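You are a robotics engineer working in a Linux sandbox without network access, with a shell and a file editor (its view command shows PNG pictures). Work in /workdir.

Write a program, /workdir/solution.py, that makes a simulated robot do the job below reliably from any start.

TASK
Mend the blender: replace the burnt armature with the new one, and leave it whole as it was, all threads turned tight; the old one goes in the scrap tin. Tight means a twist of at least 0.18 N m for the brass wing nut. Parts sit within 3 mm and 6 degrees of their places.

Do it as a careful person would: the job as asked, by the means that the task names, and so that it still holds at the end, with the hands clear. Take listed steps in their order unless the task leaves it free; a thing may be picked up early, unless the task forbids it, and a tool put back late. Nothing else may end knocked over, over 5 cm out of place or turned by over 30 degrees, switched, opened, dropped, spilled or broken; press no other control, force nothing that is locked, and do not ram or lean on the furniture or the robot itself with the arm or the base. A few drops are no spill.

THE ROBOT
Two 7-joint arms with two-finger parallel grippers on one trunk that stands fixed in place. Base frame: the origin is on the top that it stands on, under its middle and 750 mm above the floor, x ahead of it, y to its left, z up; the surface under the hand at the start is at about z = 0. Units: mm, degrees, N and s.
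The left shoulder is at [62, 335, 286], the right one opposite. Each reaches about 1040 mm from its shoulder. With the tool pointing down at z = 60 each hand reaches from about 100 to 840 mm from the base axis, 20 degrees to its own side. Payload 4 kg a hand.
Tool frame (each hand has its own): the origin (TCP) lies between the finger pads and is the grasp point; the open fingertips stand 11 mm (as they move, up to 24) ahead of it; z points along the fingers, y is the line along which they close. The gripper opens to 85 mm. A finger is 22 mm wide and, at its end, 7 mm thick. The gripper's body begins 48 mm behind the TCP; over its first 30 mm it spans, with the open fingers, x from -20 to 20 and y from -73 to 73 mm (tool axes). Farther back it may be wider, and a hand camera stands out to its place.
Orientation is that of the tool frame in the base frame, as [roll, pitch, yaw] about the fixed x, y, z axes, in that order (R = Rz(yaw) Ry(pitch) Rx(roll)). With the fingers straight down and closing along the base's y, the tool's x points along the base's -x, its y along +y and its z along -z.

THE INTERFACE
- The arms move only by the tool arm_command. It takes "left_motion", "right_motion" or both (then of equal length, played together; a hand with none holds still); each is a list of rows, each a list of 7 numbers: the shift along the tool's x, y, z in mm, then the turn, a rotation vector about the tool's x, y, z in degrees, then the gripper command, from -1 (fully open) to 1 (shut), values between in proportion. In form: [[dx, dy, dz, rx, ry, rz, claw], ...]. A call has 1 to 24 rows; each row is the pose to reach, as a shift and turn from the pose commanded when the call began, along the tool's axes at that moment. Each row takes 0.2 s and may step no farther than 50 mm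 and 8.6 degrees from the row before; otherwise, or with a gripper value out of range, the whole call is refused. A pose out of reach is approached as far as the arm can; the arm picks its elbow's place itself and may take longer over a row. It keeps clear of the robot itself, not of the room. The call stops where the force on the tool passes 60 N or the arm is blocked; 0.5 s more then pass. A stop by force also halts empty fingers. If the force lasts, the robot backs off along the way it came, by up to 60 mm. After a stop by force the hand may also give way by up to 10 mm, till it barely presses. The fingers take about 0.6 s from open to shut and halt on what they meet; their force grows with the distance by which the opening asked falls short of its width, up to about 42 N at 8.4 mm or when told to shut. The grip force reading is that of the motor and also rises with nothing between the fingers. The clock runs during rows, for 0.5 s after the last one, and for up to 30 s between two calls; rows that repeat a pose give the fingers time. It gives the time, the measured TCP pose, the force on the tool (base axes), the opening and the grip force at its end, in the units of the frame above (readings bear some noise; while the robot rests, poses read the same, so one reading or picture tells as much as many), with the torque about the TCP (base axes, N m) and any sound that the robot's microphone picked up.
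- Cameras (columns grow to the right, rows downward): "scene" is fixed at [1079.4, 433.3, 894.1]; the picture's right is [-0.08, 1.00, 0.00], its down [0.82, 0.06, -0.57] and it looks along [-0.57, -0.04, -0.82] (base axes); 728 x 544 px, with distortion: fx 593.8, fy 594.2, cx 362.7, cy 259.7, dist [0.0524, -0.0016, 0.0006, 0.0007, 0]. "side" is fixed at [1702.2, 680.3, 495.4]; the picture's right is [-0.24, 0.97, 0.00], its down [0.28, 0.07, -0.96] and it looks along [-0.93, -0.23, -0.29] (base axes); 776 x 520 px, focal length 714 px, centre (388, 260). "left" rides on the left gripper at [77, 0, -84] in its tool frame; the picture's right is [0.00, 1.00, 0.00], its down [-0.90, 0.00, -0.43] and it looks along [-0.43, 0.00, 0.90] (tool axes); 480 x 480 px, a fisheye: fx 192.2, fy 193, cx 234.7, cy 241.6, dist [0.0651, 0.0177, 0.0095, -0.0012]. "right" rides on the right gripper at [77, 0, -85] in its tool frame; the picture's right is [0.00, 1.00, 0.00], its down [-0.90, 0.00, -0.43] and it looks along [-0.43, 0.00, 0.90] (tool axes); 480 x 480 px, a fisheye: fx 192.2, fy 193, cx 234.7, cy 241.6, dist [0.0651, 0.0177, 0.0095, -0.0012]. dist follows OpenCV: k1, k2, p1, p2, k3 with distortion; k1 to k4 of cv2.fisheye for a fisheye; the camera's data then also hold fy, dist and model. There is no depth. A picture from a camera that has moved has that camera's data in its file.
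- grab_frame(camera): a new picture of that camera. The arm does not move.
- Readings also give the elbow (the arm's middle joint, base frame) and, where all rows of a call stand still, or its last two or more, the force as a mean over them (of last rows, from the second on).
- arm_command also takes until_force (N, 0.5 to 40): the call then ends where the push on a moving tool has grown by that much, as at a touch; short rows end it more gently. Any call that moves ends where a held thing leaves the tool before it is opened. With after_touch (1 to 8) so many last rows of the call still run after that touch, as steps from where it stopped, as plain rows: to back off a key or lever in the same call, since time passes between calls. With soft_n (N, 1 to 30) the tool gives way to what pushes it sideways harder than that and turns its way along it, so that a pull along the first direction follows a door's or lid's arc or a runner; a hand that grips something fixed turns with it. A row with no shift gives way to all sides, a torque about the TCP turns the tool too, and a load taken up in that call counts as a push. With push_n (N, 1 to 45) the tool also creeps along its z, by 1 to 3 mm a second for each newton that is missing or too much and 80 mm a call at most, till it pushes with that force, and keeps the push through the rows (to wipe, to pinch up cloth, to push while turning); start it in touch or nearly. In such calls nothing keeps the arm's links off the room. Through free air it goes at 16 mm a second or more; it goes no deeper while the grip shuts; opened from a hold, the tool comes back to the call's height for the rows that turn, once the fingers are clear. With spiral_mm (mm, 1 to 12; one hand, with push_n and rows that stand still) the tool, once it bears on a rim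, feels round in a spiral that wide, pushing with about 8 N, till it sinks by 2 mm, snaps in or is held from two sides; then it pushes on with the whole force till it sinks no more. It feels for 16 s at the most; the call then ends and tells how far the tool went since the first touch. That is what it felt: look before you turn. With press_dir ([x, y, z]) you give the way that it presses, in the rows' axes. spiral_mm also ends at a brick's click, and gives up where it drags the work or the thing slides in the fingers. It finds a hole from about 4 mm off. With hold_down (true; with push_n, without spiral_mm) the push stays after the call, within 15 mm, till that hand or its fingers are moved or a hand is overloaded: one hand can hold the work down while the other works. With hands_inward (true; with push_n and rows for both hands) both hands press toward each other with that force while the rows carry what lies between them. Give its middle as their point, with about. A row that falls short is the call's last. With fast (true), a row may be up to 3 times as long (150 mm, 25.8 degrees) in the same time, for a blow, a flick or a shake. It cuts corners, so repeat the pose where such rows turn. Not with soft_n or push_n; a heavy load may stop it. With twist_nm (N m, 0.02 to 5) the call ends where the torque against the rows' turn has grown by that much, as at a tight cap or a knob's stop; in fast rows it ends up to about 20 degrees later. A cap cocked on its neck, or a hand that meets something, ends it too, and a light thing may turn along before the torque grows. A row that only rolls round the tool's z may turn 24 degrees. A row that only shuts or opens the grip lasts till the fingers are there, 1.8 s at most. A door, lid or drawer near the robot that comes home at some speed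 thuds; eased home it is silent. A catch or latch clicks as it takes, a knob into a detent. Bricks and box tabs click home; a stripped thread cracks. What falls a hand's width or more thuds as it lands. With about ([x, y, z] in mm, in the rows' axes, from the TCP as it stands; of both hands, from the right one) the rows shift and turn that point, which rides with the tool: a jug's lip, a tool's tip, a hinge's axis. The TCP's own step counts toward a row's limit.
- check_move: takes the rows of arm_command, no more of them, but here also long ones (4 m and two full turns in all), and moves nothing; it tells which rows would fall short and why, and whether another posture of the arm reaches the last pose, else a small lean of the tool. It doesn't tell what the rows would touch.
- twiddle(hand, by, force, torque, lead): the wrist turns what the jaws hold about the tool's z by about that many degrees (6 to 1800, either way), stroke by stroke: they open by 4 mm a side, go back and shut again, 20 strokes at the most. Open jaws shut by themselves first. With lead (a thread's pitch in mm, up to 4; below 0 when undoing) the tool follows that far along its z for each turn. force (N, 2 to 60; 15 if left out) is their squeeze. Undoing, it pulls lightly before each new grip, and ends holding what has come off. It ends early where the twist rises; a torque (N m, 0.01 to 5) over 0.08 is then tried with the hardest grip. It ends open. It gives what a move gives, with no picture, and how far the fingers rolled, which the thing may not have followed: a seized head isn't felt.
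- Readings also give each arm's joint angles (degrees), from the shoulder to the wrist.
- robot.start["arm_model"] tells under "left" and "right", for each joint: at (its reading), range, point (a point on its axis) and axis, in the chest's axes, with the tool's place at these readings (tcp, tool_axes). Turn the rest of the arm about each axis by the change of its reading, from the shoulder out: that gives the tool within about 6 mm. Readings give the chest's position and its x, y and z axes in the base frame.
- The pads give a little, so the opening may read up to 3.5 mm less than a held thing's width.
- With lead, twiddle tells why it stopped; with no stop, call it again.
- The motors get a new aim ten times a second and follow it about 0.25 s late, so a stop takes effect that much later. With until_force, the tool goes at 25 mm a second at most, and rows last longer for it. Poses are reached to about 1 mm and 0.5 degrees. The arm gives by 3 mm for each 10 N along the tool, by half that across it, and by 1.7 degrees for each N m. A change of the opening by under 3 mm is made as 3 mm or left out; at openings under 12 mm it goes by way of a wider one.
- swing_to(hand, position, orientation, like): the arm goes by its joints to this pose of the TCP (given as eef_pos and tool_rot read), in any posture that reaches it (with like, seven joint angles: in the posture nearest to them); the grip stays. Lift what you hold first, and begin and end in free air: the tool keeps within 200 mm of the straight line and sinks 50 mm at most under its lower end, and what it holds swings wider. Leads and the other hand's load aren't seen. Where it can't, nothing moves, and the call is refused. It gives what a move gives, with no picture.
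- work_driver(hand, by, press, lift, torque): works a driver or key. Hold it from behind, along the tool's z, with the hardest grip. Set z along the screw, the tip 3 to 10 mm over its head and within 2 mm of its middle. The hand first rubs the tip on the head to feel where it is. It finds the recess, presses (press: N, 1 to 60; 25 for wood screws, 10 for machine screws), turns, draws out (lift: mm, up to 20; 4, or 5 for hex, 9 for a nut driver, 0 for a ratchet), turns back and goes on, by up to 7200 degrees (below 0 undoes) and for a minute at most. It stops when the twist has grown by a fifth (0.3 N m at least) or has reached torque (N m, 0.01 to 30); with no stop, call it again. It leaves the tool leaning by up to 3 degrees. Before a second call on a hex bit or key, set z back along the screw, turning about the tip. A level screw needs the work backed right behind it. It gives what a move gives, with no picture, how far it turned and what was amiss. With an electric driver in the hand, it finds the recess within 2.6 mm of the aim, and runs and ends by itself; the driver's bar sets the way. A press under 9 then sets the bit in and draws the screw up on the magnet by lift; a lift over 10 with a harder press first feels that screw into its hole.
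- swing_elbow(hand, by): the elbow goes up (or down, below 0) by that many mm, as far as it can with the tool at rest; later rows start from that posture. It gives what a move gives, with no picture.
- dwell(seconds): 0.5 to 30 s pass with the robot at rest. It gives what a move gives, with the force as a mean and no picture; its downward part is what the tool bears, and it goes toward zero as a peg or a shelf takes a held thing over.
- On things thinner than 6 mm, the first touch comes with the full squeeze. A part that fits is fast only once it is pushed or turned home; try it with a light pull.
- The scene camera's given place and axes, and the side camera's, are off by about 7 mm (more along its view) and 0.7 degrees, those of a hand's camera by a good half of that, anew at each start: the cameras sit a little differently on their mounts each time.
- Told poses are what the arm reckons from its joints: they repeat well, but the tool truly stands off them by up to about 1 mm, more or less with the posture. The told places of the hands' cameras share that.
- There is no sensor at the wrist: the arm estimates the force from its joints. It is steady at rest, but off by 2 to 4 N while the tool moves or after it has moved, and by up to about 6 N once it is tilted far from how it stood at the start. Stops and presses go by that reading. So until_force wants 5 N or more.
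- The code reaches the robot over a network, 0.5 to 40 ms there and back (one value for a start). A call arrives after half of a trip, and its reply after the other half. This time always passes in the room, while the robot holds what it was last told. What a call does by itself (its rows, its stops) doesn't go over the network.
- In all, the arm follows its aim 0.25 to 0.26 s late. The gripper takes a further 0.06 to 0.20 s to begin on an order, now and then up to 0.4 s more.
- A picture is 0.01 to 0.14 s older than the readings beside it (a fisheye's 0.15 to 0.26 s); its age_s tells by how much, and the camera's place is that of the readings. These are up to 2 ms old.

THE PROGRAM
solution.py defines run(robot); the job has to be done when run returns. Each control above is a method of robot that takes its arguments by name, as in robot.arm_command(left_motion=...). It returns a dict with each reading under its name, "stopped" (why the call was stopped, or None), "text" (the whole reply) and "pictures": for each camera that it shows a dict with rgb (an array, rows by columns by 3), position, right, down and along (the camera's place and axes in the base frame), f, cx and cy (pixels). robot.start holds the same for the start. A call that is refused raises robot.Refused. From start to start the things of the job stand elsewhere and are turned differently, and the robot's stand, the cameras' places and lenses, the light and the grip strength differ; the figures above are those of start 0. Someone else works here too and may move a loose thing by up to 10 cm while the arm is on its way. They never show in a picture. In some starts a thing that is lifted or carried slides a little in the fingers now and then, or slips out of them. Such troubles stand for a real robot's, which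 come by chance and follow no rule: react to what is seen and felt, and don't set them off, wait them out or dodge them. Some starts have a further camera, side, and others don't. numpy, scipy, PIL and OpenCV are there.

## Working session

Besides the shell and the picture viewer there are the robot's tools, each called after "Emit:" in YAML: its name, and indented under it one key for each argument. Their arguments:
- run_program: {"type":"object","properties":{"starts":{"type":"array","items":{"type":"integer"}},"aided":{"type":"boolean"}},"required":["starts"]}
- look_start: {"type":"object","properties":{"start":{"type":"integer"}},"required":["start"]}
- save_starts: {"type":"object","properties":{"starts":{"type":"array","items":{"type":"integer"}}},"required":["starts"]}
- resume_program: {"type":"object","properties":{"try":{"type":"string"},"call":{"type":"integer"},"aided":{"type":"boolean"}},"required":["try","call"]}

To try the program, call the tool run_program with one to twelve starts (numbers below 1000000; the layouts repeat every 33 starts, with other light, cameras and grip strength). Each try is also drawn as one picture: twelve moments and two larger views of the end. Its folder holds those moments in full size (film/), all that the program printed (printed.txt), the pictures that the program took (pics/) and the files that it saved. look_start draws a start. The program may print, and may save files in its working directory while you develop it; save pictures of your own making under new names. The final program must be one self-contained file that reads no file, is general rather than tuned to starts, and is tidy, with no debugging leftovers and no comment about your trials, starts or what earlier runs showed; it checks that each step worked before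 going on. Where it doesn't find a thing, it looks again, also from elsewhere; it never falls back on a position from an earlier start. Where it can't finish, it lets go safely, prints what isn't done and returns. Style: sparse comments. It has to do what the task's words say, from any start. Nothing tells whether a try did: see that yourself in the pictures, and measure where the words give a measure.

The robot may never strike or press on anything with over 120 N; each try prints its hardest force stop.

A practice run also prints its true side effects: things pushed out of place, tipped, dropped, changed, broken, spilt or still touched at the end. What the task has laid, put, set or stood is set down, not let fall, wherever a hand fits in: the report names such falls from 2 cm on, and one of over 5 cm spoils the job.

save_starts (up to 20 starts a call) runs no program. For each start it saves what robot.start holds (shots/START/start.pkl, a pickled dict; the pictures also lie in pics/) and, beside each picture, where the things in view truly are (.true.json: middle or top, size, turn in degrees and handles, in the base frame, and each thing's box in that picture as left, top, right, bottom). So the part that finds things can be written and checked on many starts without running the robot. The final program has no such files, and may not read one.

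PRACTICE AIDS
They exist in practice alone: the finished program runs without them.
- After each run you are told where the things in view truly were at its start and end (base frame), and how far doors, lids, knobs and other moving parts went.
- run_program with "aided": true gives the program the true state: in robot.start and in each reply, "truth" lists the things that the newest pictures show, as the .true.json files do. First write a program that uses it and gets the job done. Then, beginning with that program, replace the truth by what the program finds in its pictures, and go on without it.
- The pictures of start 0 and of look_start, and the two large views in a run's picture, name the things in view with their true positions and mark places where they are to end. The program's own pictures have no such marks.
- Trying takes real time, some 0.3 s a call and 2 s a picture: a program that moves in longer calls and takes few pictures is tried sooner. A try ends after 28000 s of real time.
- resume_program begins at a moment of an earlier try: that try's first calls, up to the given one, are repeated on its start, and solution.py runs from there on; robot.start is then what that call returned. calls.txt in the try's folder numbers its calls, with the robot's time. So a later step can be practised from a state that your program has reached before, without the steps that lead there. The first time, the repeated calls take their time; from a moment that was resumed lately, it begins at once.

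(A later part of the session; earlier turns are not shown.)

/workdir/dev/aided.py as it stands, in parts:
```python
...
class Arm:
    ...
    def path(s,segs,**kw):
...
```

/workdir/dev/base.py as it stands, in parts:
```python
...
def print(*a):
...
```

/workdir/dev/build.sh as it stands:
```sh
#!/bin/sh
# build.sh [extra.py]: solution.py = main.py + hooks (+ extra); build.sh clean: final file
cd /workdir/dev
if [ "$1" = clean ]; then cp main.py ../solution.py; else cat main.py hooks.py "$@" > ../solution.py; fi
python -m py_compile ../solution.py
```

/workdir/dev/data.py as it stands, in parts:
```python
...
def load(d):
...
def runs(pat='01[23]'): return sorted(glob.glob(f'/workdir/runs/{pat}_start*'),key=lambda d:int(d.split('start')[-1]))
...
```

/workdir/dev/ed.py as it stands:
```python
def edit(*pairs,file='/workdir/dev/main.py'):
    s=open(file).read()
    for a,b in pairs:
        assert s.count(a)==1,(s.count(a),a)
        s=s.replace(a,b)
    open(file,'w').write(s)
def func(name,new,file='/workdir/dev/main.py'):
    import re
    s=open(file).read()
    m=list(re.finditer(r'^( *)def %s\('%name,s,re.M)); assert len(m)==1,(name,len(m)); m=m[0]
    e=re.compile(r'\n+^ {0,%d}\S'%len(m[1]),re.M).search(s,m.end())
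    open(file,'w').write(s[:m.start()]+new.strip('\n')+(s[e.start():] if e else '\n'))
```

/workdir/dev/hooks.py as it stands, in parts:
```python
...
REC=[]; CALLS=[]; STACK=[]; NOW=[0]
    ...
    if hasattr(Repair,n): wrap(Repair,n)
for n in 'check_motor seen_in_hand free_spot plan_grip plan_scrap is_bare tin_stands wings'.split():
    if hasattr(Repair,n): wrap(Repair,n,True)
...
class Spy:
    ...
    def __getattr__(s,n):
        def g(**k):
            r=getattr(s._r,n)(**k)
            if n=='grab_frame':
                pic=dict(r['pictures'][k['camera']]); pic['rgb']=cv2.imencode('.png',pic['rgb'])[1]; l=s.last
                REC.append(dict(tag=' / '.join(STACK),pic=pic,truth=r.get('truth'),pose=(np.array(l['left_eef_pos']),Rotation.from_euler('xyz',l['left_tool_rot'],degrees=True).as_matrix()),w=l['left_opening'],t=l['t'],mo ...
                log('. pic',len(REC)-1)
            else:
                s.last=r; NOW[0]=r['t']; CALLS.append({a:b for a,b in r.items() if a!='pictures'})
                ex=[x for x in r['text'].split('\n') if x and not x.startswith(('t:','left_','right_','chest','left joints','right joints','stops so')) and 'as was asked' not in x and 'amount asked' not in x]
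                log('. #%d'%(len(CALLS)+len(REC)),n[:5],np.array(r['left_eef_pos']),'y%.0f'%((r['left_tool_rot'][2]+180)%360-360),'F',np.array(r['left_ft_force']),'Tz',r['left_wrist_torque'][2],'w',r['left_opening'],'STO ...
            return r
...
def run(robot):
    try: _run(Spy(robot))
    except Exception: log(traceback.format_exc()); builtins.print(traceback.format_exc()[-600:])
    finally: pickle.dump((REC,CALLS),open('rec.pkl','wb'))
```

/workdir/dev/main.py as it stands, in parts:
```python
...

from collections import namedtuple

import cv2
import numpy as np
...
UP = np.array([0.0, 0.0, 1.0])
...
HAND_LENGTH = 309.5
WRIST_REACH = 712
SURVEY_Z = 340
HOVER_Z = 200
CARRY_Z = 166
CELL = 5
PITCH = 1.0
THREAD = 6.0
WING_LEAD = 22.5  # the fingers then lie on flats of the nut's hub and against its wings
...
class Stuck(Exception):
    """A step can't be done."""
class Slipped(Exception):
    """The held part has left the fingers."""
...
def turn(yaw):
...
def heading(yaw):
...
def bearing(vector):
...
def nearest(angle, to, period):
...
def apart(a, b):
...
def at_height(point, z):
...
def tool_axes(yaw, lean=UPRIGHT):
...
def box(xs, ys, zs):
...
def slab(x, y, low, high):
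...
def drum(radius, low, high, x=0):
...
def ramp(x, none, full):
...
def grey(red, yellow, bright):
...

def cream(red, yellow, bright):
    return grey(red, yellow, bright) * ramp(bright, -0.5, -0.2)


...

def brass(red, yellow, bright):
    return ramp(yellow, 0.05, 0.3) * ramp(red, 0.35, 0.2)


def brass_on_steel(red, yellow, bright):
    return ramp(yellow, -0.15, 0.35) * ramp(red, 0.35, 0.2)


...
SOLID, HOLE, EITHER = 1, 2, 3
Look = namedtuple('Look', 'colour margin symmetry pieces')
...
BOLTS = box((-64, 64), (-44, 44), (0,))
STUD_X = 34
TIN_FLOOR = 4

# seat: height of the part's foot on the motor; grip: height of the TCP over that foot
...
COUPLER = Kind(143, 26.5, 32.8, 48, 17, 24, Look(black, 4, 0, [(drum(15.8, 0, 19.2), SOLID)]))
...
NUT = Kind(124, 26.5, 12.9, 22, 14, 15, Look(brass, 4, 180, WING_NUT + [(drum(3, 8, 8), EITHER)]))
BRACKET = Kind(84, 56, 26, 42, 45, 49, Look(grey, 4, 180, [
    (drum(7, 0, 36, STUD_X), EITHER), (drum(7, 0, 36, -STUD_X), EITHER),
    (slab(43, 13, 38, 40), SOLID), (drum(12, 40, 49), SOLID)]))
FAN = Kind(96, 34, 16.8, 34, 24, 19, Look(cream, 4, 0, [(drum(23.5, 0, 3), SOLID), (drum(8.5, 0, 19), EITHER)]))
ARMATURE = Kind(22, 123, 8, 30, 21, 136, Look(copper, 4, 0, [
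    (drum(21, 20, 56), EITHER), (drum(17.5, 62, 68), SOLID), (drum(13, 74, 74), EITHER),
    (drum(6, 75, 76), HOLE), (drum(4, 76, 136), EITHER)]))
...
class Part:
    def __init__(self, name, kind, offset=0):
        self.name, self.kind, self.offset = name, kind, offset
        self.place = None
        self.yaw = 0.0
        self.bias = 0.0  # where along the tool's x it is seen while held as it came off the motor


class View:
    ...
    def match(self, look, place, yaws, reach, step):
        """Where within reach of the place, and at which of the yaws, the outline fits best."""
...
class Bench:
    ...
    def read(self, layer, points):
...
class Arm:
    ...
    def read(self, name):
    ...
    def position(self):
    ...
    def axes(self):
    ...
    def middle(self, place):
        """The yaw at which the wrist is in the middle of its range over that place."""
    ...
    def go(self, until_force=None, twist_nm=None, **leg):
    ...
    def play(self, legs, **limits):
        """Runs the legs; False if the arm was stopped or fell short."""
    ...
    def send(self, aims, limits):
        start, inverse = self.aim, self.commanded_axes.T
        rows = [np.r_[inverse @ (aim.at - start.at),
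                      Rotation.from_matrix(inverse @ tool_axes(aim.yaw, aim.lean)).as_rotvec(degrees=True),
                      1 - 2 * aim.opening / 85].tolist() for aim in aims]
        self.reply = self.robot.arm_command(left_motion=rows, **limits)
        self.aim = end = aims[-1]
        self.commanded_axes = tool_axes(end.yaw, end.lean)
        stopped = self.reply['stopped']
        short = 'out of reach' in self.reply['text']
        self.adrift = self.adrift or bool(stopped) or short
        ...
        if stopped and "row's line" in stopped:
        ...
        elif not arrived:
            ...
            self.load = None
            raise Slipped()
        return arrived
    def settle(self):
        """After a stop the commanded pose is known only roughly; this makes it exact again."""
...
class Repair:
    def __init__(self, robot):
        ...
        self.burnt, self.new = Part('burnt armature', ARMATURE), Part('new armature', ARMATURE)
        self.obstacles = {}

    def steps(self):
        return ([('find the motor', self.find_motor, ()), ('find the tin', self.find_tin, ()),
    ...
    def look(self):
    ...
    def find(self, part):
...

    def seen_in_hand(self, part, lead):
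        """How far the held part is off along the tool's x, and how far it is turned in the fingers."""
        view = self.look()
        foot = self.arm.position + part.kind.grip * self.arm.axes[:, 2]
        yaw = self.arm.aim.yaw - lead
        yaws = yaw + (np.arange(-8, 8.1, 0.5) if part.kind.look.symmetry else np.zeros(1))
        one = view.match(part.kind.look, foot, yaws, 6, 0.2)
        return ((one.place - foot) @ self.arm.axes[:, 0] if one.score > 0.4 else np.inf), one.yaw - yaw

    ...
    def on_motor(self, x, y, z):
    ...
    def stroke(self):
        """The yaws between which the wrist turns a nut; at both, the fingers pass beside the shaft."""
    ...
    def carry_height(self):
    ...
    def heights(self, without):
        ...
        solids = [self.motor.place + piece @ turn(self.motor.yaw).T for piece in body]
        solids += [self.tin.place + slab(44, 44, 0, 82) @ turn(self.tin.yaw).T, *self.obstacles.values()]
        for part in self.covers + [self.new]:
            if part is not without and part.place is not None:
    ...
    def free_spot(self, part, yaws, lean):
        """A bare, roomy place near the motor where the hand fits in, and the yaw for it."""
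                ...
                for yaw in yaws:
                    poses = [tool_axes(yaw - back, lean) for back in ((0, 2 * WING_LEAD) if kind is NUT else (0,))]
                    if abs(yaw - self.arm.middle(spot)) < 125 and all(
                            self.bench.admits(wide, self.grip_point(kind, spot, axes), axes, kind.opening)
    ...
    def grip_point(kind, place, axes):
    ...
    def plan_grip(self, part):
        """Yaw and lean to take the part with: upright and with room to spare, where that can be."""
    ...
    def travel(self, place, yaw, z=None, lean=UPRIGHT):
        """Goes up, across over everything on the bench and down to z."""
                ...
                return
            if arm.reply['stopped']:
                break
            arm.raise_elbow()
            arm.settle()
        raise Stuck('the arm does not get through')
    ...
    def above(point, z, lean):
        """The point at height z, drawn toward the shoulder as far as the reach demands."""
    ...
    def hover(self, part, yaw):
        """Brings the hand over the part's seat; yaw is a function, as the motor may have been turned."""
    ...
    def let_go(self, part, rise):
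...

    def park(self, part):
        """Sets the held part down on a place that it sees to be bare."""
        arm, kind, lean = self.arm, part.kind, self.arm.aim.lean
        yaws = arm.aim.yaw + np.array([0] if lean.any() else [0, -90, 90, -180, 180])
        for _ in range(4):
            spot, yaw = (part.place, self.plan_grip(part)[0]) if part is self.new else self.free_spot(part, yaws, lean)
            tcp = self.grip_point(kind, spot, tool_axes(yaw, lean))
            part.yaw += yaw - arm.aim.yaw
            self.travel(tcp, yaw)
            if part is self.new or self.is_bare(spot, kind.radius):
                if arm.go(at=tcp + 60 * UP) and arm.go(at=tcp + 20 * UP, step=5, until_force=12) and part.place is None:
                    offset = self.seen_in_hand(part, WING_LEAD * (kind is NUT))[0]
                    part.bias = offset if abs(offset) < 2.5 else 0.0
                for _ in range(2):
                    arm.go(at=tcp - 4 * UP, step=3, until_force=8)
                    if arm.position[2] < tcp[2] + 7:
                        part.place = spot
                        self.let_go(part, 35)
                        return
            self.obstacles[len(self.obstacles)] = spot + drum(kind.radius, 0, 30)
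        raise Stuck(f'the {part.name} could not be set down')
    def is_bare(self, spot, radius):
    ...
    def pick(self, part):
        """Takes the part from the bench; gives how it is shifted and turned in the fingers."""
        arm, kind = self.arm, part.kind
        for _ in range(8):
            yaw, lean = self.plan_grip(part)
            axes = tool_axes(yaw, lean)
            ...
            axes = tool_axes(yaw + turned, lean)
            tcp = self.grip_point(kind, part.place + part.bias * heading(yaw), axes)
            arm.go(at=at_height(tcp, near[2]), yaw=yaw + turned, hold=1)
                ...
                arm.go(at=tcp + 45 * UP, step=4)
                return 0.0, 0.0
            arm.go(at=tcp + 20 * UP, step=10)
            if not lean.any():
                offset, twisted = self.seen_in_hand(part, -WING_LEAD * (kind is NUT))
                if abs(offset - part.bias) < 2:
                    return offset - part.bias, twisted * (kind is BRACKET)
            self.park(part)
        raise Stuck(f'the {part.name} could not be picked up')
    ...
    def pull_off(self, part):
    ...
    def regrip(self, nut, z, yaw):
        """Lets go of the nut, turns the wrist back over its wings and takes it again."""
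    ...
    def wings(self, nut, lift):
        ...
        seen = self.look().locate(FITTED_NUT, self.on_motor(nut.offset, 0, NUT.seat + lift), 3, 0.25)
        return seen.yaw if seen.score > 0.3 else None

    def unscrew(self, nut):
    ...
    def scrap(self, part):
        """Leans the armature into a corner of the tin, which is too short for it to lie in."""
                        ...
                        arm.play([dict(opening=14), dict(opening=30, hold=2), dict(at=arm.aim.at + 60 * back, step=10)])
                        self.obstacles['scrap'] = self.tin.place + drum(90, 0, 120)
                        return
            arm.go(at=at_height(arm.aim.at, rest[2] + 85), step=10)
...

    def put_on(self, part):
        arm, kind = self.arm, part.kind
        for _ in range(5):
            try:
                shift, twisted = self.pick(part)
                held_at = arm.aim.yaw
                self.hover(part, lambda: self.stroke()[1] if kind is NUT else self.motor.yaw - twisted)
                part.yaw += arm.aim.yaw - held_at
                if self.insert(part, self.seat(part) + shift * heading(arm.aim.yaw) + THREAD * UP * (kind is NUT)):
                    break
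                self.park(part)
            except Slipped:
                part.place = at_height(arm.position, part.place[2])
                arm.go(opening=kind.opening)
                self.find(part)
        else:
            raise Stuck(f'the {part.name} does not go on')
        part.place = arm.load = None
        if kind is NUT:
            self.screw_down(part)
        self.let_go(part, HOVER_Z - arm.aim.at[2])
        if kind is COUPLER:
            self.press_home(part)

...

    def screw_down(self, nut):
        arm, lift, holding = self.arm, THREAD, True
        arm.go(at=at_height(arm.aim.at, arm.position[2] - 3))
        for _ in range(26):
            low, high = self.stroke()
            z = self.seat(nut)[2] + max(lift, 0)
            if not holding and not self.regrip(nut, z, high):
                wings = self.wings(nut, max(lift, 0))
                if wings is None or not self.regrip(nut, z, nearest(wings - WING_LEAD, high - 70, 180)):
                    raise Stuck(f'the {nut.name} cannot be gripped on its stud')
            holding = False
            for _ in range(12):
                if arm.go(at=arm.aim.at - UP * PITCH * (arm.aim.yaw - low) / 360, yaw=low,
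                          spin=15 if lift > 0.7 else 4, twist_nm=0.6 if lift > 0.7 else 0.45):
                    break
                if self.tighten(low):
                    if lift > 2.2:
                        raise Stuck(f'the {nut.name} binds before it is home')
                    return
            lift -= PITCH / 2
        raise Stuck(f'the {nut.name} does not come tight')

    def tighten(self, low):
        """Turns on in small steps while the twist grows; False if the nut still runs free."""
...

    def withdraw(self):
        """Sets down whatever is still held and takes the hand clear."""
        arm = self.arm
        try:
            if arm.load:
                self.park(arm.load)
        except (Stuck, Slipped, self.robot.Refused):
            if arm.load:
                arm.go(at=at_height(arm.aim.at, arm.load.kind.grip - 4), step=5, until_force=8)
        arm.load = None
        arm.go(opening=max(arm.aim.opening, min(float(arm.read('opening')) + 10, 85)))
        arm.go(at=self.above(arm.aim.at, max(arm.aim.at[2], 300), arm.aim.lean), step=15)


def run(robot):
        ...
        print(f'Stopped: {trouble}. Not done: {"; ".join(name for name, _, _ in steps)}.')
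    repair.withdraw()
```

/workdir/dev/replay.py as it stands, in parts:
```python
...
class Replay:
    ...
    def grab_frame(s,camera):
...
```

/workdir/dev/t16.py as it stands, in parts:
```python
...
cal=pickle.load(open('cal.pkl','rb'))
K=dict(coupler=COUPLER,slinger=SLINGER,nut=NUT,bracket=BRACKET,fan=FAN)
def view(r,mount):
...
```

View /workdir/pics/a.png

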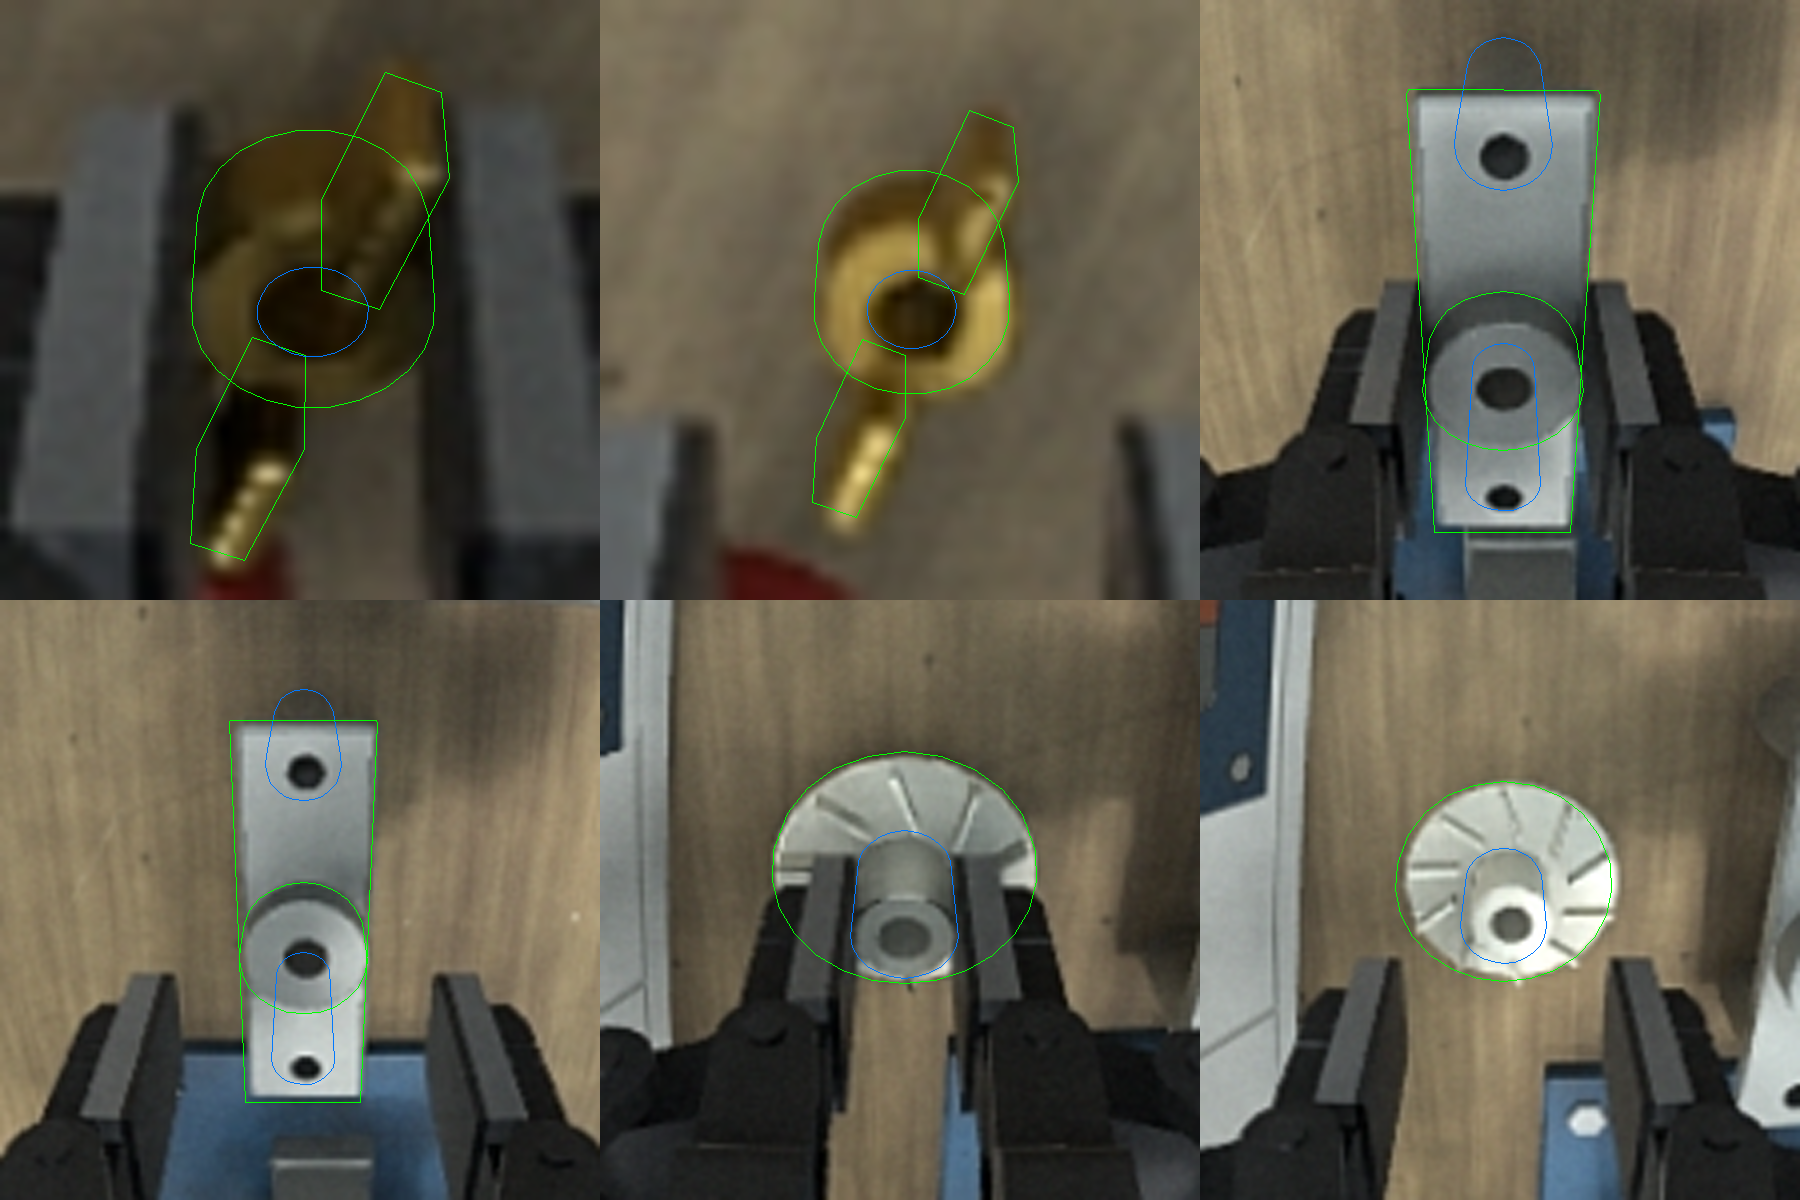

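```bash
cd /workdir/dev && cat > t18.py <<'E'
from t16 import *
import os
def samples():
    if os.path.exists('samples.pkl'): return pickle.load(open('samples.pkl','rb'))
    S=[]
    for d in runs():
        rec=load(d); mount=cal[d][:6]
        for i,r in enumerate(rec):
            if r['tag'].startswith('low '):
                n=r['tag'].split()[1]; p,R=r['pose']
                S.append((n,'hand',d,r,mount,p+K[n].grip*R[:,2])); S.append((n,'near',d,rec[i+1],mount,at_height(rec[i+1]['pose'][0],0)))
    for d in runs('015'):
        if d.endswith('17'): continue
        for r in load(d):
            if r['tag'].startswith('take_off') and 'seen_in_hand' in r['tag']:
                n=[k for k in K if k in r['tag']][0]; p,R=r['pose']; S.append((n,'hand',d,r,r['mount'],p+K[n].grip*R[:,2]))
    pickle.dump(S,open('samples.pkl','wb')); return S
S=samples()
def ev(name,look,label,verbose=False):
    out=label.ljust(28)
    for kind in('hand','near'):
        e=[];sc=[];yw=[]
        for n,k,d,r,mount,foot in S:
            if n!=name or k!=kind: continue
            R=r['pose'][1]; yaw=bearing(-R[:,0])-22.5*(n=='nut')
            one=view(r,mount).match(look,foot,yaw+(np.arange(-8,8.1,1 if n=='nut' else .5) if look.symmetry else np.zeros(1)),5,0.2)
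            e.append((one.place-foot)@R[:,0]); sc.append(one.score); yw.append(one.yaw-yaw)
        out+=' | %s %.2f sd %.2f [%.1f %.1f] sc %.2f/%.2f yaw %.1f sd %.1f'%(kind,np.mean(e),np.std(e),min(e),max(e),np.mean(sc),min(sc),np.mean(yw),np.std(yw))
        if verbose: print(np.round(e,1))
    print(out)
if __name__=='__main__':
    def steel(lo,hi): return lambda r,y,b: grey(r,y,b)*ramp(b,lo,hi)
    ev('bracket',BRACKET.look,'old')
    holes=[(drum(3.3,40,40,STUD_X),HOLE),(drum(3.3,40,40,-STUD_X),HOLE),(drum(12,40,49),EITHER),(drum(12,49,49),SOLID),(drum(4.3,49,49),HOLE)]
    for lo,hi in((-1.2,-.6),(-1,-.4),(-.7,-.2)):
        for L in(42,43):
            ev('bracket',Look(steel(lo,hi),3.5,180,[(slab(L,13,39,40),SOLID)]+holes),f'holes {lo} {L}')
    ev('fan',FAN.look,'old')
    for lo,hi in((-1,-.4),(-.7,-.2)):
        for R,h in((23,2),(23,4),(23.5,2)):
            ev('fan',Look(steel(lo,hi),4,0,[(drum(R,0,h),SOLID),(drum(8.5,0,19),EITHER)]),f'{lo} {R} {h}')
    ev('nut',NUT.look,'old')
    def b2(r,y,b): return np.minimum(brass(r,y,b)+ramp(r,-.03,-.09)*ramp(y,-.28,-.15)*ramp(b,.15,.3),1)
    for h,top in((8,13.2),(8,14.5),(8.5,15)):
        W=[(drum(6.6, 0, h), SOLID)] + [(box((5 * s, 13.7 * s), (-1.6, 1.6), (5, top)), SOLID) for s in (-1, 1)]
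        ev('nut',Look(b2,4,180,W+[(drum(3,8,8),EITHER)]),f'glint {h} {top}')
E
python t18.py
```

```text
old                          | hand 1.95 sd 0.50 [0.8 2.8] sc 0.82/0.77 yaw -0.3 sd 0.3 | near 1.30 sd 0.74 [0.3 2.4] sc 0.90/0.87 yaw -0.2 sd 0.2
holes -1.2 42                | hand 1.41 sd 0.34 [0.6 2.0] sc 0.75/0.66 yaw 0.0 sd 0.2 | near 1.07 sd 0.62 [-0.1 2.0] sc 0.83/0.73 yaw -0.2 sd 0.3
holes -1.2 43                | hand 1.26 sd 0.35 [0.4 2.0] sc 0.76/0.69 yaw -0.1 sd 0.2 | near 1.19 sd 0.48 [0.7 2.1] sc 0.84/0.77 yaw -0.1 sd 0.3
holes -1 42                  | hand 1.21 sd 0.32 [0.6 1.8] sc 0.79/0.72 yaw 0.0 sd 0.2 | near 1.01 sd 0.47 [0.4 1.8] sc 0.85/0.77 yaw -0.1 sd 0.3
holes -1 43                  | hand 1.16 sd 0.35 [0.4 1.7] sc 0.80/0.75 yaw -0.1 sd 0.3 | near 1.01 sd 0.46 [0.4 1.8] sc 0.86/0.81 yaw -0.1 sd 0.3
holes -0.7 42                | hand 1.09 sd 0.35 [0.4 1.7] sc 0.76/0.67 yaw 0.0 sd 0.3 | near 1.00 sd 0.47 [0.4 1.8] sc 0.87/0.83 yaw -0.1 sd 0.3
holes -0.7 43                | hand 1.09 sd 0.32 [0.3 1.6] sc 0.76/0.66 yaw -0.1 sd 0.3 | near 0.88 sd 0.47 [0.4 1.8] sc 0.87/0.85 yaw -0.1 sd 0.3
old                          | hand 0.20 sd 0.61 [-0.7 1.3] sc 0.88/0.85 yaw 0.0 sd 0.0 | near 0.96 sd 0.78 [-0.3 2.8] sc 0.88/0.82 yaw 0.0 sd 0.0
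-1 23 2                      | hand 0.70 sd 0.63 [-0.3 1.8] sc 0.88/0.84 yaw 0.0 sd 0.0 | near 0.73 sd 0.81 [-0.6 2.5] sc 0.85/0.79 yaw 0.0 sd 0.0
-1 23 4                      | hand 0.96 sd 0.61 [0.0 2.1] sc 0.87/0.84 yaw 0.0 sd 0.0 | near 1.30 sd 0.81 [0.0 3.1] sc 0.88/0.82 yaw 0.0 sd 0.0
-1 23.5 2                    | hand 0.23 sd 0.63 [-0.8 1.4] sc 0.89/0.87 yaw 0.0 sd 0.0 | near 0.66 sd 0.76 [-0.6 2.4] sc 0.88/0.82 yaw 0.0 sd 0.0
-0.7 23 2                    | hand 0.67 sd 0.62 [-0.3 1.7] sc 0.89/0.85 yaw 0.0 sd 0.0 | near 0.73 sd 0.81 [-0.6 2.5] sc 0.85/0.79 yaw 0.0 sd 0.0
-0.7 23 4                    | hand 0.88 sd 0.60 [-0.0 2.0] sc 0.87/0.84 yaw 0.0 sd 0.0 | near 1.30 sd 0.81 [0.0 3.1] sc 0.88/0.82 yaw 0.0 sd 0.0
-0.7 23.5 2                  | hand 0.17 sd 0.62 [-0.8 1.3] sc 0.89/0.87 yaw 0.0 sd 0.0 | near 0.66 sd 0.76 [-0.6 2.4] sc 0.88/0.82 yaw 0.0 sd 0.0
old                          | hand 1.13 sd 0.75 [-0.1 4.3] sc 0.75/0.53 yaw 5.5 sd 1.9 | near 0.13 sd 0.51 [-1.0 1.3] sc 0.85/0.83 yaw 1.8 sd 0.5
glint 8 13.2                 | hand 1.02 sd 0.50 [-0.1 2.2] sc 0.76/0.68 yaw 5.7 sd 1.8 | near 0.13 sd 0.51 [-1.0 1.3] sc 0.85/0.83 yaw 1.8 sd 0.5
glint 8 14.5                 | hand 1.21 sd 0.50 [0.2 2.4] sc 0.76/0.67 yaw 4.2 sd 2.2 | near 0.23 sd 0.49 [-0.8 1.5] sc 0.85/0.84 yaw 1.8 sd 0.4
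glint 8.5 15                 | hand 1.40 sd 0.50 [0.3 2.6] sc 0.76/0.67 yaw 3.5 sd 2.3 | near 0.34 sd 0.50 [-0.8 1.5] sc 0.85/0.84 yaw 1.7 sd 0.5
```

```bash
cd /workdir && sed -n 36,42p runs/015_start17/calls.txt | cut -c1-150; cat > solution.py <<'E'
import numpy as np
def run(robot):
    def show(r):
        g=robot.grab_frame(camera='left')
        c=[t for t in g['truth'] if 'coupler' in t['name']]
        print(r['t'],r['left_eef_pos'][2],r['left_ft_force'][2],r['left_opening'],r['left_grasp_force'],c[0]['foot_top_z'] if c else None,r['stopped'])
    for d in [2]*12+[6,6]:
        show(robot.arm_command(left_motion=[[0,0,-d,0,0,0,1]]))
E
```

```text
36 49.4 s arm_command
37 49.4 s grab_frame
38 51.5 s arm_command
39 53.1 s arm_command
40 56.6 s arm_command
41 57.4 s arm_command
42 60.7 s arm_command
```

Emit:
resume_program:
  try: "015_start17"
  call: 39
  aided: true

```text
start 17: the program ran to its end; ended at 65 s after 28 calls; force stops 0; side effects: mixer coupler is still touched; picture: runs/016_start17/film.png
truly, at the start (base frame, mm): new armature middle [563.0, 306.0, 78.0], turned 29.0 degrees; cream cooling fan middle [595.0, 494.0, 106.0], turned 45.0 degrees; top bracket middle [595.0, 494.0, 108.0], turned 45.0 degrees; red water slinger middle [595.0, 494.0, 138.0], turned 45.0 degrees; black jar coupler middle [595.0, 494.0, 155.0], turned 45.0 degrees; brass wing nut middle [571.0, 470.0, 132.0], turned 45.0 degrees; brass wing nut middle [619.0, 518.0, 132.0], turned 45.0 degrees; burnt armature middle [595.0, 494.0, 90.0], turned 45.0 degrees; mixer tray top [771.0, 657.0, 4.0], turned 45.0 degrees; blender leaflet middle [400.0, 659.0, 133.0], turned 34.0 degrees; blender motor frame middle [595.0, 494.0, 69.0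], turned 45.0 degrees
truly, at the end (base frame, mm): new armature middle [563.0, 306.0, 78.0], turned 29.0 degrees; cream cooling fan middle [594.0, 494.0, 106.0], turned 45.0 degrees; top bracket middle [595.0, 494.0, 108.0], turned 45.0 degrees; red water slinger middle [594.0, 494.0, 138.0], turned 45.0 degrees; black jar coupler middle [594.0, 494.0, 185.0], turned 45.0 degrees; brass wing nut middle [571.0, 470.0, 132.0], turned 45.0 degrees; brass wing nut middle [619.0, 518.0, 132.0], turned 45.0 degrees; burnt armature middle [594.0, 494.0, 90.0], turned 45.0 degrees; mixer tray top [771.0, 657.0, 4.0], turned 45.0 degrees; blender motor frame middle [595.0, 494.0, 69.0], turned 45.0 degrees; wooden armature block middle [563.0, 306.0, 12.0], turned 29.0 degrees; blender leaflet middle [400.0, 659.0, 133.0], turned 34.0 degrees; scrap tin middle [771.0, 657.0, 40.0], turned 45.0 degrees; brown bottle fuse middle [860.0, 774.0, 25.0], turned 45.0 degrees; green bottle fuse middle [902.0, 731.0, 25.0], turned 45.0 degrees; grey bottle fuse middle [945.0, 689.0, 25.0], turned 45.0 degrees
53.9 169.4 -5.1 32.7 34.8 [143.0, 168.0] None
54.6 171.3 -6.1 32.7 35.2 [145.0, 169.0] None
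55.3 171.7 -10.0 32.7 35.1 [146.0, 170.0] None
56.1 175.1 -9.7 32.7 35.2 [149.0, 173.0] None
56.8 176.2 -10.2 32.7 34.6 [150.0, 174.0] None
57.7 184.2 1.1 32.7 9.8 [151.0, 175.0] None
58.4 184.3 1.4 32.7 34.9 [151.0, 175.0] None
59.1 184.3 -2.2 32.7 34.8 [151.0, 175.0] None
59.9 185.4 -5.4 32.7 34.8 [152.0, 176.0] None
60.6 186.3 -7.4 32.7 35.3 [153.0, 177.0] None
62.1 190.7 -0.4 32.7 34.3 [157.0, 182.0] None
62.8 192.8 -0.7 32.7 34.9 [160.0, 184.0] None
63.6 198.8 -2.5 32.7 35.1 [166.0, 190.0] None
65.0 205.9 -0.7 32.7 34.9 [172.0, 197.0] None
```

```bash
cd /workdir/dev && cp main.py main_v1.py && cat > e1.py <<'E'
from ed import *
edit(
("CARRY_Z = 166","CARRY_Z = 172"),
("CELL = 5\n","CELL = 5\nSLIDE = 17  # a part may hang this much lower in the fingers than it was gripped\n"),
("""def cream(red, yellow, bright):
    return grey(red, yellow, bright) * ramp(bright, -0.5, -0.2)
""","""def light_grey(red, yellow, bright):
    return grey(red, yellow, bright) * ramp(bright, -1, -0.4)
"""),
("""def brass(red, yellow, bright):
    return ramp(yellow, 0.05, 0.3) * ramp(red, 0.35, 0.2)
""","""def glint(red, yellow, bright):
    return ramp(red, -0.03, -0.09) * ramp(yellow, -0.28, -0.15) * ramp(bright, 0.15, 0.3)


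def brass(red, yellow, bright):
    return np.minimum(ramp(yellow, 0.05, 0.3) * ramp(red, 0.35, 0.2) + glint(red, yellow, bright), 1)
"""),
("    return ramp(yellow, -0.15, 0.35) * ramp(red, 0.35, 0.2)\n",
 "    return np.minimum(ramp(yellow, -0.15, 0.35) * ramp(red, 0.35, 0.2) + glint(red, yellow, bright), 1)\n"),
("""Look(grey, 4, 180, [
    (drum(7, 0, 36, STUD_X), EITHER), (drum(7, 0, 36, -STUD_X), EITHER),
    (slab(43, 13, 38, 40), SOLID), (drum(12, 40, 49), SOLID)]))""",
"""Look(light_grey, 3.5, 180, [
    (slab(43, 13, 39, 40), SOLID), (drum(3.3, 40, 40, STUD_X), HOLE), (drum(3.3, 40, 40, -STUD_X), HOLE),
    (drum(12, 40, 49), EITHER), (drum(12, 49, 49), SOLID), (drum(4.3, 49, 49), HOLE)]))"""),
("Look(cream, 4, 0, [(drum(23.5, 0, 3), SOLID)","Look(light_grey, 4, 0, [(drum(23.5, 0, 2), SOLID)"),
("        self.bias = 0.0  # where along the tool's x it is seen while held as it came off the motor\n",""),
("        self.obstacles = {}\n","        self.obstacles = {}\n        self.offsets = []  # where along the tool's x the parts are seen as they come off the motor\n"),
("""        solids += [self.tin.place + slab(44, 44, 0, 82) @ turn(self.tin.yaw).T, *self.obstacles.values()]
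""","""        tin = slab(44, 44, 0, 82) if without is self.burnt else drum(70, 0, 125)
        solids += [self.tin.place + tin @ turn(self.tin.yaw).T, *self.obstacles.values()]
"""),
("                        self.obstacles['scrap'] = self.tin.place + drum(90, 0, 120)\n",""),
("""                    poses = [tool_axes(yaw - back, lean) for back in ((0, 2 * WING_LEAD) if kind is NUT else (0,))]
                    if abs(yaw - self.arm.middle(spot)) < 125 and all(""",
"""                    poses = [tool_axes(yaw - back, lean) for back in ((0, 2 * WING_LEAD) if kind is NUT else (0,))]
                    if (lean.any() or abs(yaw - self.arm.middle(spot)) < 112) and all("""),
("""            if arm.reply['stopped']:
                break
""","""            if arm.reply['stopped']:
                arm.go(hold=2)
                break
"""),
("seen.yaw if seen.score > 0.3 else None","seen.yaw if seen.score > 0.2 else None"),
)
func('seen_in_hand','''
    def seen_in_hand(self, part, lead):
        """How far the held part is off along the tool's x."""
        view = self.look()
        foot = self.arm.position + part.kind.grip * self.arm.axes[:, 2]
        one = view.match(part.kind.look, foot, [self.arm.aim.yaw - lead * (part.kind is NUT)], 6, 0.2)
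        return (one.place - foot) @ self.arm.axes[:, 0] if one.score > 0.4 else np.inf
''')
func('park','''
    def park(self, part):
        """Sets the held part down on a place that it sees to be bare."""
        arm, kind, lean = self.arm, part.kind, self.arm.aim.lean
        yaws = arm.aim.yaw + np.array([0] if lean.any() else [0, -90, 90, -180, 180])
        for _ in range(4):
            spot, yaw = (part.place, self.plan_grip(part)[0]) if part is self.new else self.free_spot(part, yaws, lean)
            tcp = self.grip_point(kind, spot, tool_axes(yaw, lean))
            part.yaw += yaw - arm.aim.yaw
            self.travel(tcp, yaw, lean=lean)
            if part is self.new or self.is_bare(spot, kind.radius):
                if arm.go(at=tcp + 60 * UP) and arm.go(at=tcp + 20 * UP, step=5, until_force=12) and part.place is None:
                    self.offsets.append(self.seen_in_hand(part, WING_LEAD))
                if self.touch(tcp) < SLIDE:
                    part.place = spot
                    self.let_go(part, 35)
                    return
            self.obstacles[len(self.obstacles)] = spot + drum(kind.radius, 0, 30)
        raise Stuck(f'the {part.name} could not be set down')
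''')
edit(("    def park(self, part):",'''    def touch(self, tcp):
        """Goes straight down until something is met; gives the height over where that was expected."""
        for force in (8, 10):
            self.arm.go(at=tcp - 5 * UP, step=3, until_force=force)
            if self.arm.position[2] < tcp[2] + 1.5:
                break
        return self.arm.position[2] - tcp[2]

    def park(self, part):'''))
edit(
('"""Takes the part from the bench; gives how it is shifted and turned in the fingers."""\n        arm, kind = self.arm, part.kind\n',
 '"""Takes the part from the bench, and takes it anew until it sits true in the fingers."""\n        arm, kind = self.arm, part.kind\n        bias = np.clip(np.median(self.offsets), -2.5, 2.5)\n'),
("part.place + part.bias * heading(yaw)","part.place + bias * heading(yaw)"),
("                return 0.0, 0.0\n","                return\n"),
("""            if not lean.any():
                offset, twisted = self.seen_in_hand(part, -WING_LEAD * (kind is NUT))
                if abs(offset - part.bias) < 2:
                    return offset - part.bias, twisted * (kind is BRACKET)
""","""            if not lean.any() and abs(self.seen_in_hand(part, -WING_LEAD) - bias) < 2.2 + attempt / 2:
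                return
"""),
("        for _ in range(8):\n            yaw, lean = self.plan_grip","        for attempt in range(8):\n            yaw, lean = self.plan_grip"),
)
func('put_on','''
    def put_on(self, part):
        arm, kind = self.arm, part.kind
        for _ in range(5):
            try:
                self.pick(part)
                held_at = arm.aim.yaw
                self.hover(part, lambda: self.stroke()[1] if kind is NUT else self.motor.yaw)
                part.yaw += arm.aim.yaw - held_at
                if not (self.holds(part) and self.insert(part)):
                    self.park(part)
                    continue
            except Slipped:
                self.take_off(part, slipped=True)
                continue
            place, part.place, arm.load = part.place, None, None
            if self.screw_down(part) if kind is NUT else self.press_home(part):
                return
            part.place = place
            self.take_off(part, slipped=True)
        raise Stuck(f'the {part.name} does not go on')
''')
func('grip','''
    def holds(self, part):
        return abs(self.arm.read('opening') - part.kind.width) < 2.5

    def grip(self, part):
        self.arm.go(opening=0)
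        return self.holds(part)
''')
func('insert','''
    def insert(self, part):
        """Lowers the held part to its seat; where it lands on something, tries again a little aside."""
        arm, kind = self.arm, part.kind
        seat = self.seat(part) + THREAD * UP * (kind is NUT)
        clear = (STUD_TOP if kind is NUT else STATOR_TOP + 6 if kind is ARMATURE else SHAFT_TOP) + kind.grip + 6
        slack = 2.2 if kind in (NUT, ARMATURE) else 13
        nudges = [(0, 0)] + [(radius, angle) for radius in (1.3, 2.6) for angle in (0, 180, 90, 270)]
        for radius, angle in nudges:
            aim = seat + radius * heading(arm.aim.yaw + angle)
            arm.go(at=at_height(aim, clear), step=5, hold=1, until_force=12)
            for force in (9, 22, 22) if kind is COUPLER else (9, 14, 14):
                arm.go(at=aim - UP * (force * 0.3 + 1.5), step=3, until_force=force)
                if arm.position[2] < seat[2] + 1.2:
                    break
                aim = at_height(arm.position, seat[2]) if apart(arm.position, seat) < 4 else aim
            if arm.position[2] < seat[2] + slack:
                return self.holds(part)
            arm.go(at=at_height(arm.aim.at, max(clear, arm.position[2] + 4)), step=6)
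            arm.settle()
        return False
''')
edit(("STUD_X = 34\n","STUD_X = 34\nSTATOR_TOP, STUD_TOP, SHAFT_TOP = 84, 137, 158\n"),
("slack = 2.2 if kind in (NUT, ARMATURE) else 13","slack = 2.2 if kind is NUT or kind is ARMATURE else 13"))
func('screw_down','''
    def screw_down(self, nut):
        """Turns the nut down its stud; True if it comes tight at the thread's end."""
        arm, lift, tight = self.arm, THREAD, False
        arm.go(at=at_height(arm.aim.at, arm.position[2] - 3))
        while lift > -3 and not tight:
            low, high = self.stroke()
            z = self.seat(nut)[2] + max(lift, 0)
            if lift < THREAD and not self.regrip(nut, z, high):
                wings = self.wings(nut, max(lift, 0))
                if wings is None or not self.regrip(nut, z, nearest(wings - WING_LEAD, high - 70, 180)):
                    break
            for _ in range(12):
                if tight or arm.go(at=arm.aim.at - UP * PITCH * (arm.aim.yaw - low) / 360, yaw=low,
                                   spin=15 if lift > 0.7 else 4, twist_nm=0.6 if lift > 0.7 else 0.45):
                    break
                tight = self.tighten(low)
            lift -= PITCH / 2
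        self.let_go(nut, HOVER_Z - arm.aim.at[2])
        return tight and lift < 2
''')
func('press_home','''
    def press_home(self, part):
        """Lets go and presses on the part's top with the fingertips; True if that is at its proper height."""
        arm, kind = self.arm, part.kind
        top = self.on_motor(0, 0, kind.seat + kind.height + PRESSING_REACH)
        self.let_go(part, top[2] + 18 - arm.aim.at[2])
        arm.go(at=top + 18 * UP)
        arm.settle()
        arm.go(opening=12 if kind.seat + kind.height < SHAFT_TOP else 0)
        proud = self.touch(top)
        if kind is COUPLER:
            arm.go(at=top - 28 * UP, step=1.5, until_force=40)
            proud = arm.position[2] - top[2]
        arm.play([dict(at=top + 8 * UP, step=6), dict(opening=kind.opening)])
        return abs(proud) < 2.5
''')
edit(("WRIST_REACH = 712\n","WRIST_REACH = 712\nPRESSING_REACH = 25\n"))
func('take_off','''
    def take_off(self, part, slipped=False):
        """Takes the part from the motor; one that has slipped may turn out to be on the bench instead."""
        arm, kind = self.arm, part.kind
        for _ in range(4):
            last_held = arm.position
            arm.go(opening=kind.opening)
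            self.hover(part, lambda: self.motor.yaw)
            try:
                if self.unscrew(part) if kind is NUT else self.pull_off(part):
                    arm.go(at=at_height(arm.aim.at, self.carry_height()), step=7)
                    return self.scrap(part) if part is self.burnt else self.park(part)
                self.let_go(part, HOVER_Z - arm.aim.at[2])
                if slipped and part is not self.burnt:
                    part.place = at_height(last_held, 0)
                    return self.find(part)
            except Slipped:
                slipped = True
        raise Stuck(f'the {part.name} does not come off')
''')
E
python e1.py && grep -n "lean" main.py | sed -n 1,60p | grep -n "travel"; grep -n "self.travel(tcp, yaw" main_v1.py; sed -n '/def is_bare/,/def pick/p' main.py
```

```text
18:735:    def travel(self, place, yaw, z=None, lean=UPRIGHT):
28:802:            self.travel(tcp, yaw, lean=lean)
31:829:            self.travel(near, yaw, near[2], lean)
37:932:            self.travel(rest - 10 * heading(corner), yaw, rest[2] + 85, lean)
784:            self.travel(tcp, yaw)
    def is_bare(self, spot, radius):
        points = grid(spot, radius, 1)
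        amount, clear = self.look().sample(wood, points)
        arm = self.arm
        ahead = ((points - spot) @ arm.axes[:, 0] > -8) & (apart(points, spot) < radius)
        return np.mean((amount * clear)[ahead]) > 0.8

    def pick(self, part):
```

```bash
cd /workdir/dev && cat > e2.py <<'E'
from ed import *
edit(("        arm.play([dict(at=top + 8 * UP, step=6), dict(opening=kind.opening)])\n","        arm.go(at=top + 8 * UP, step=6)\n"))
func('withdraw','''
    def withdraw(self):
        """Sets down whatever is still held and takes the hand clear."""
        arm = self.arm
        if arm.load:
            with suppress(Stuck, Slipped, self.robot.Refused):
                self.park(arm.load)
        if arm.load:
            grip, arm.load = arm.load.kind.grip, None
            self.touch(at_height(arm.aim.at, grip))
        arm.go(opening=max(arm.aim.opening, min(float(arm.read('opening')) + 10, 85)))
        arm.go(at=self.above(arm.aim.at, max(arm.aim.at[2], 300), arm.aim.lean), step=15)
''')
edit(("from collections import namedtuple\n","from collections import namedtuple\nfrom contextlib import suppress\n"),
("    repair.withdraw()","    with suppress(robot.Refused):\n        repair.withdraw()"),
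("            raise Slipped()","            raise Slipped('a part has slipped out of the fingers')"))
edit(("is_bare tin_stands wings'","is_bare tin_stands wings touch'"),("pickle.dump((REC,CALLS),","pickle.dump((REC,CALLS,dict(robot.start)),"),
("'w',r['left_opening'],","'w',r['left_opening'],'g%.0f'%r['left_grasp_force'],"),file='hooks.py')
E
python e2.py && ./build.sh && python -m pyflakes main.py
```

```text
python3.13: No module named pyflakes
```

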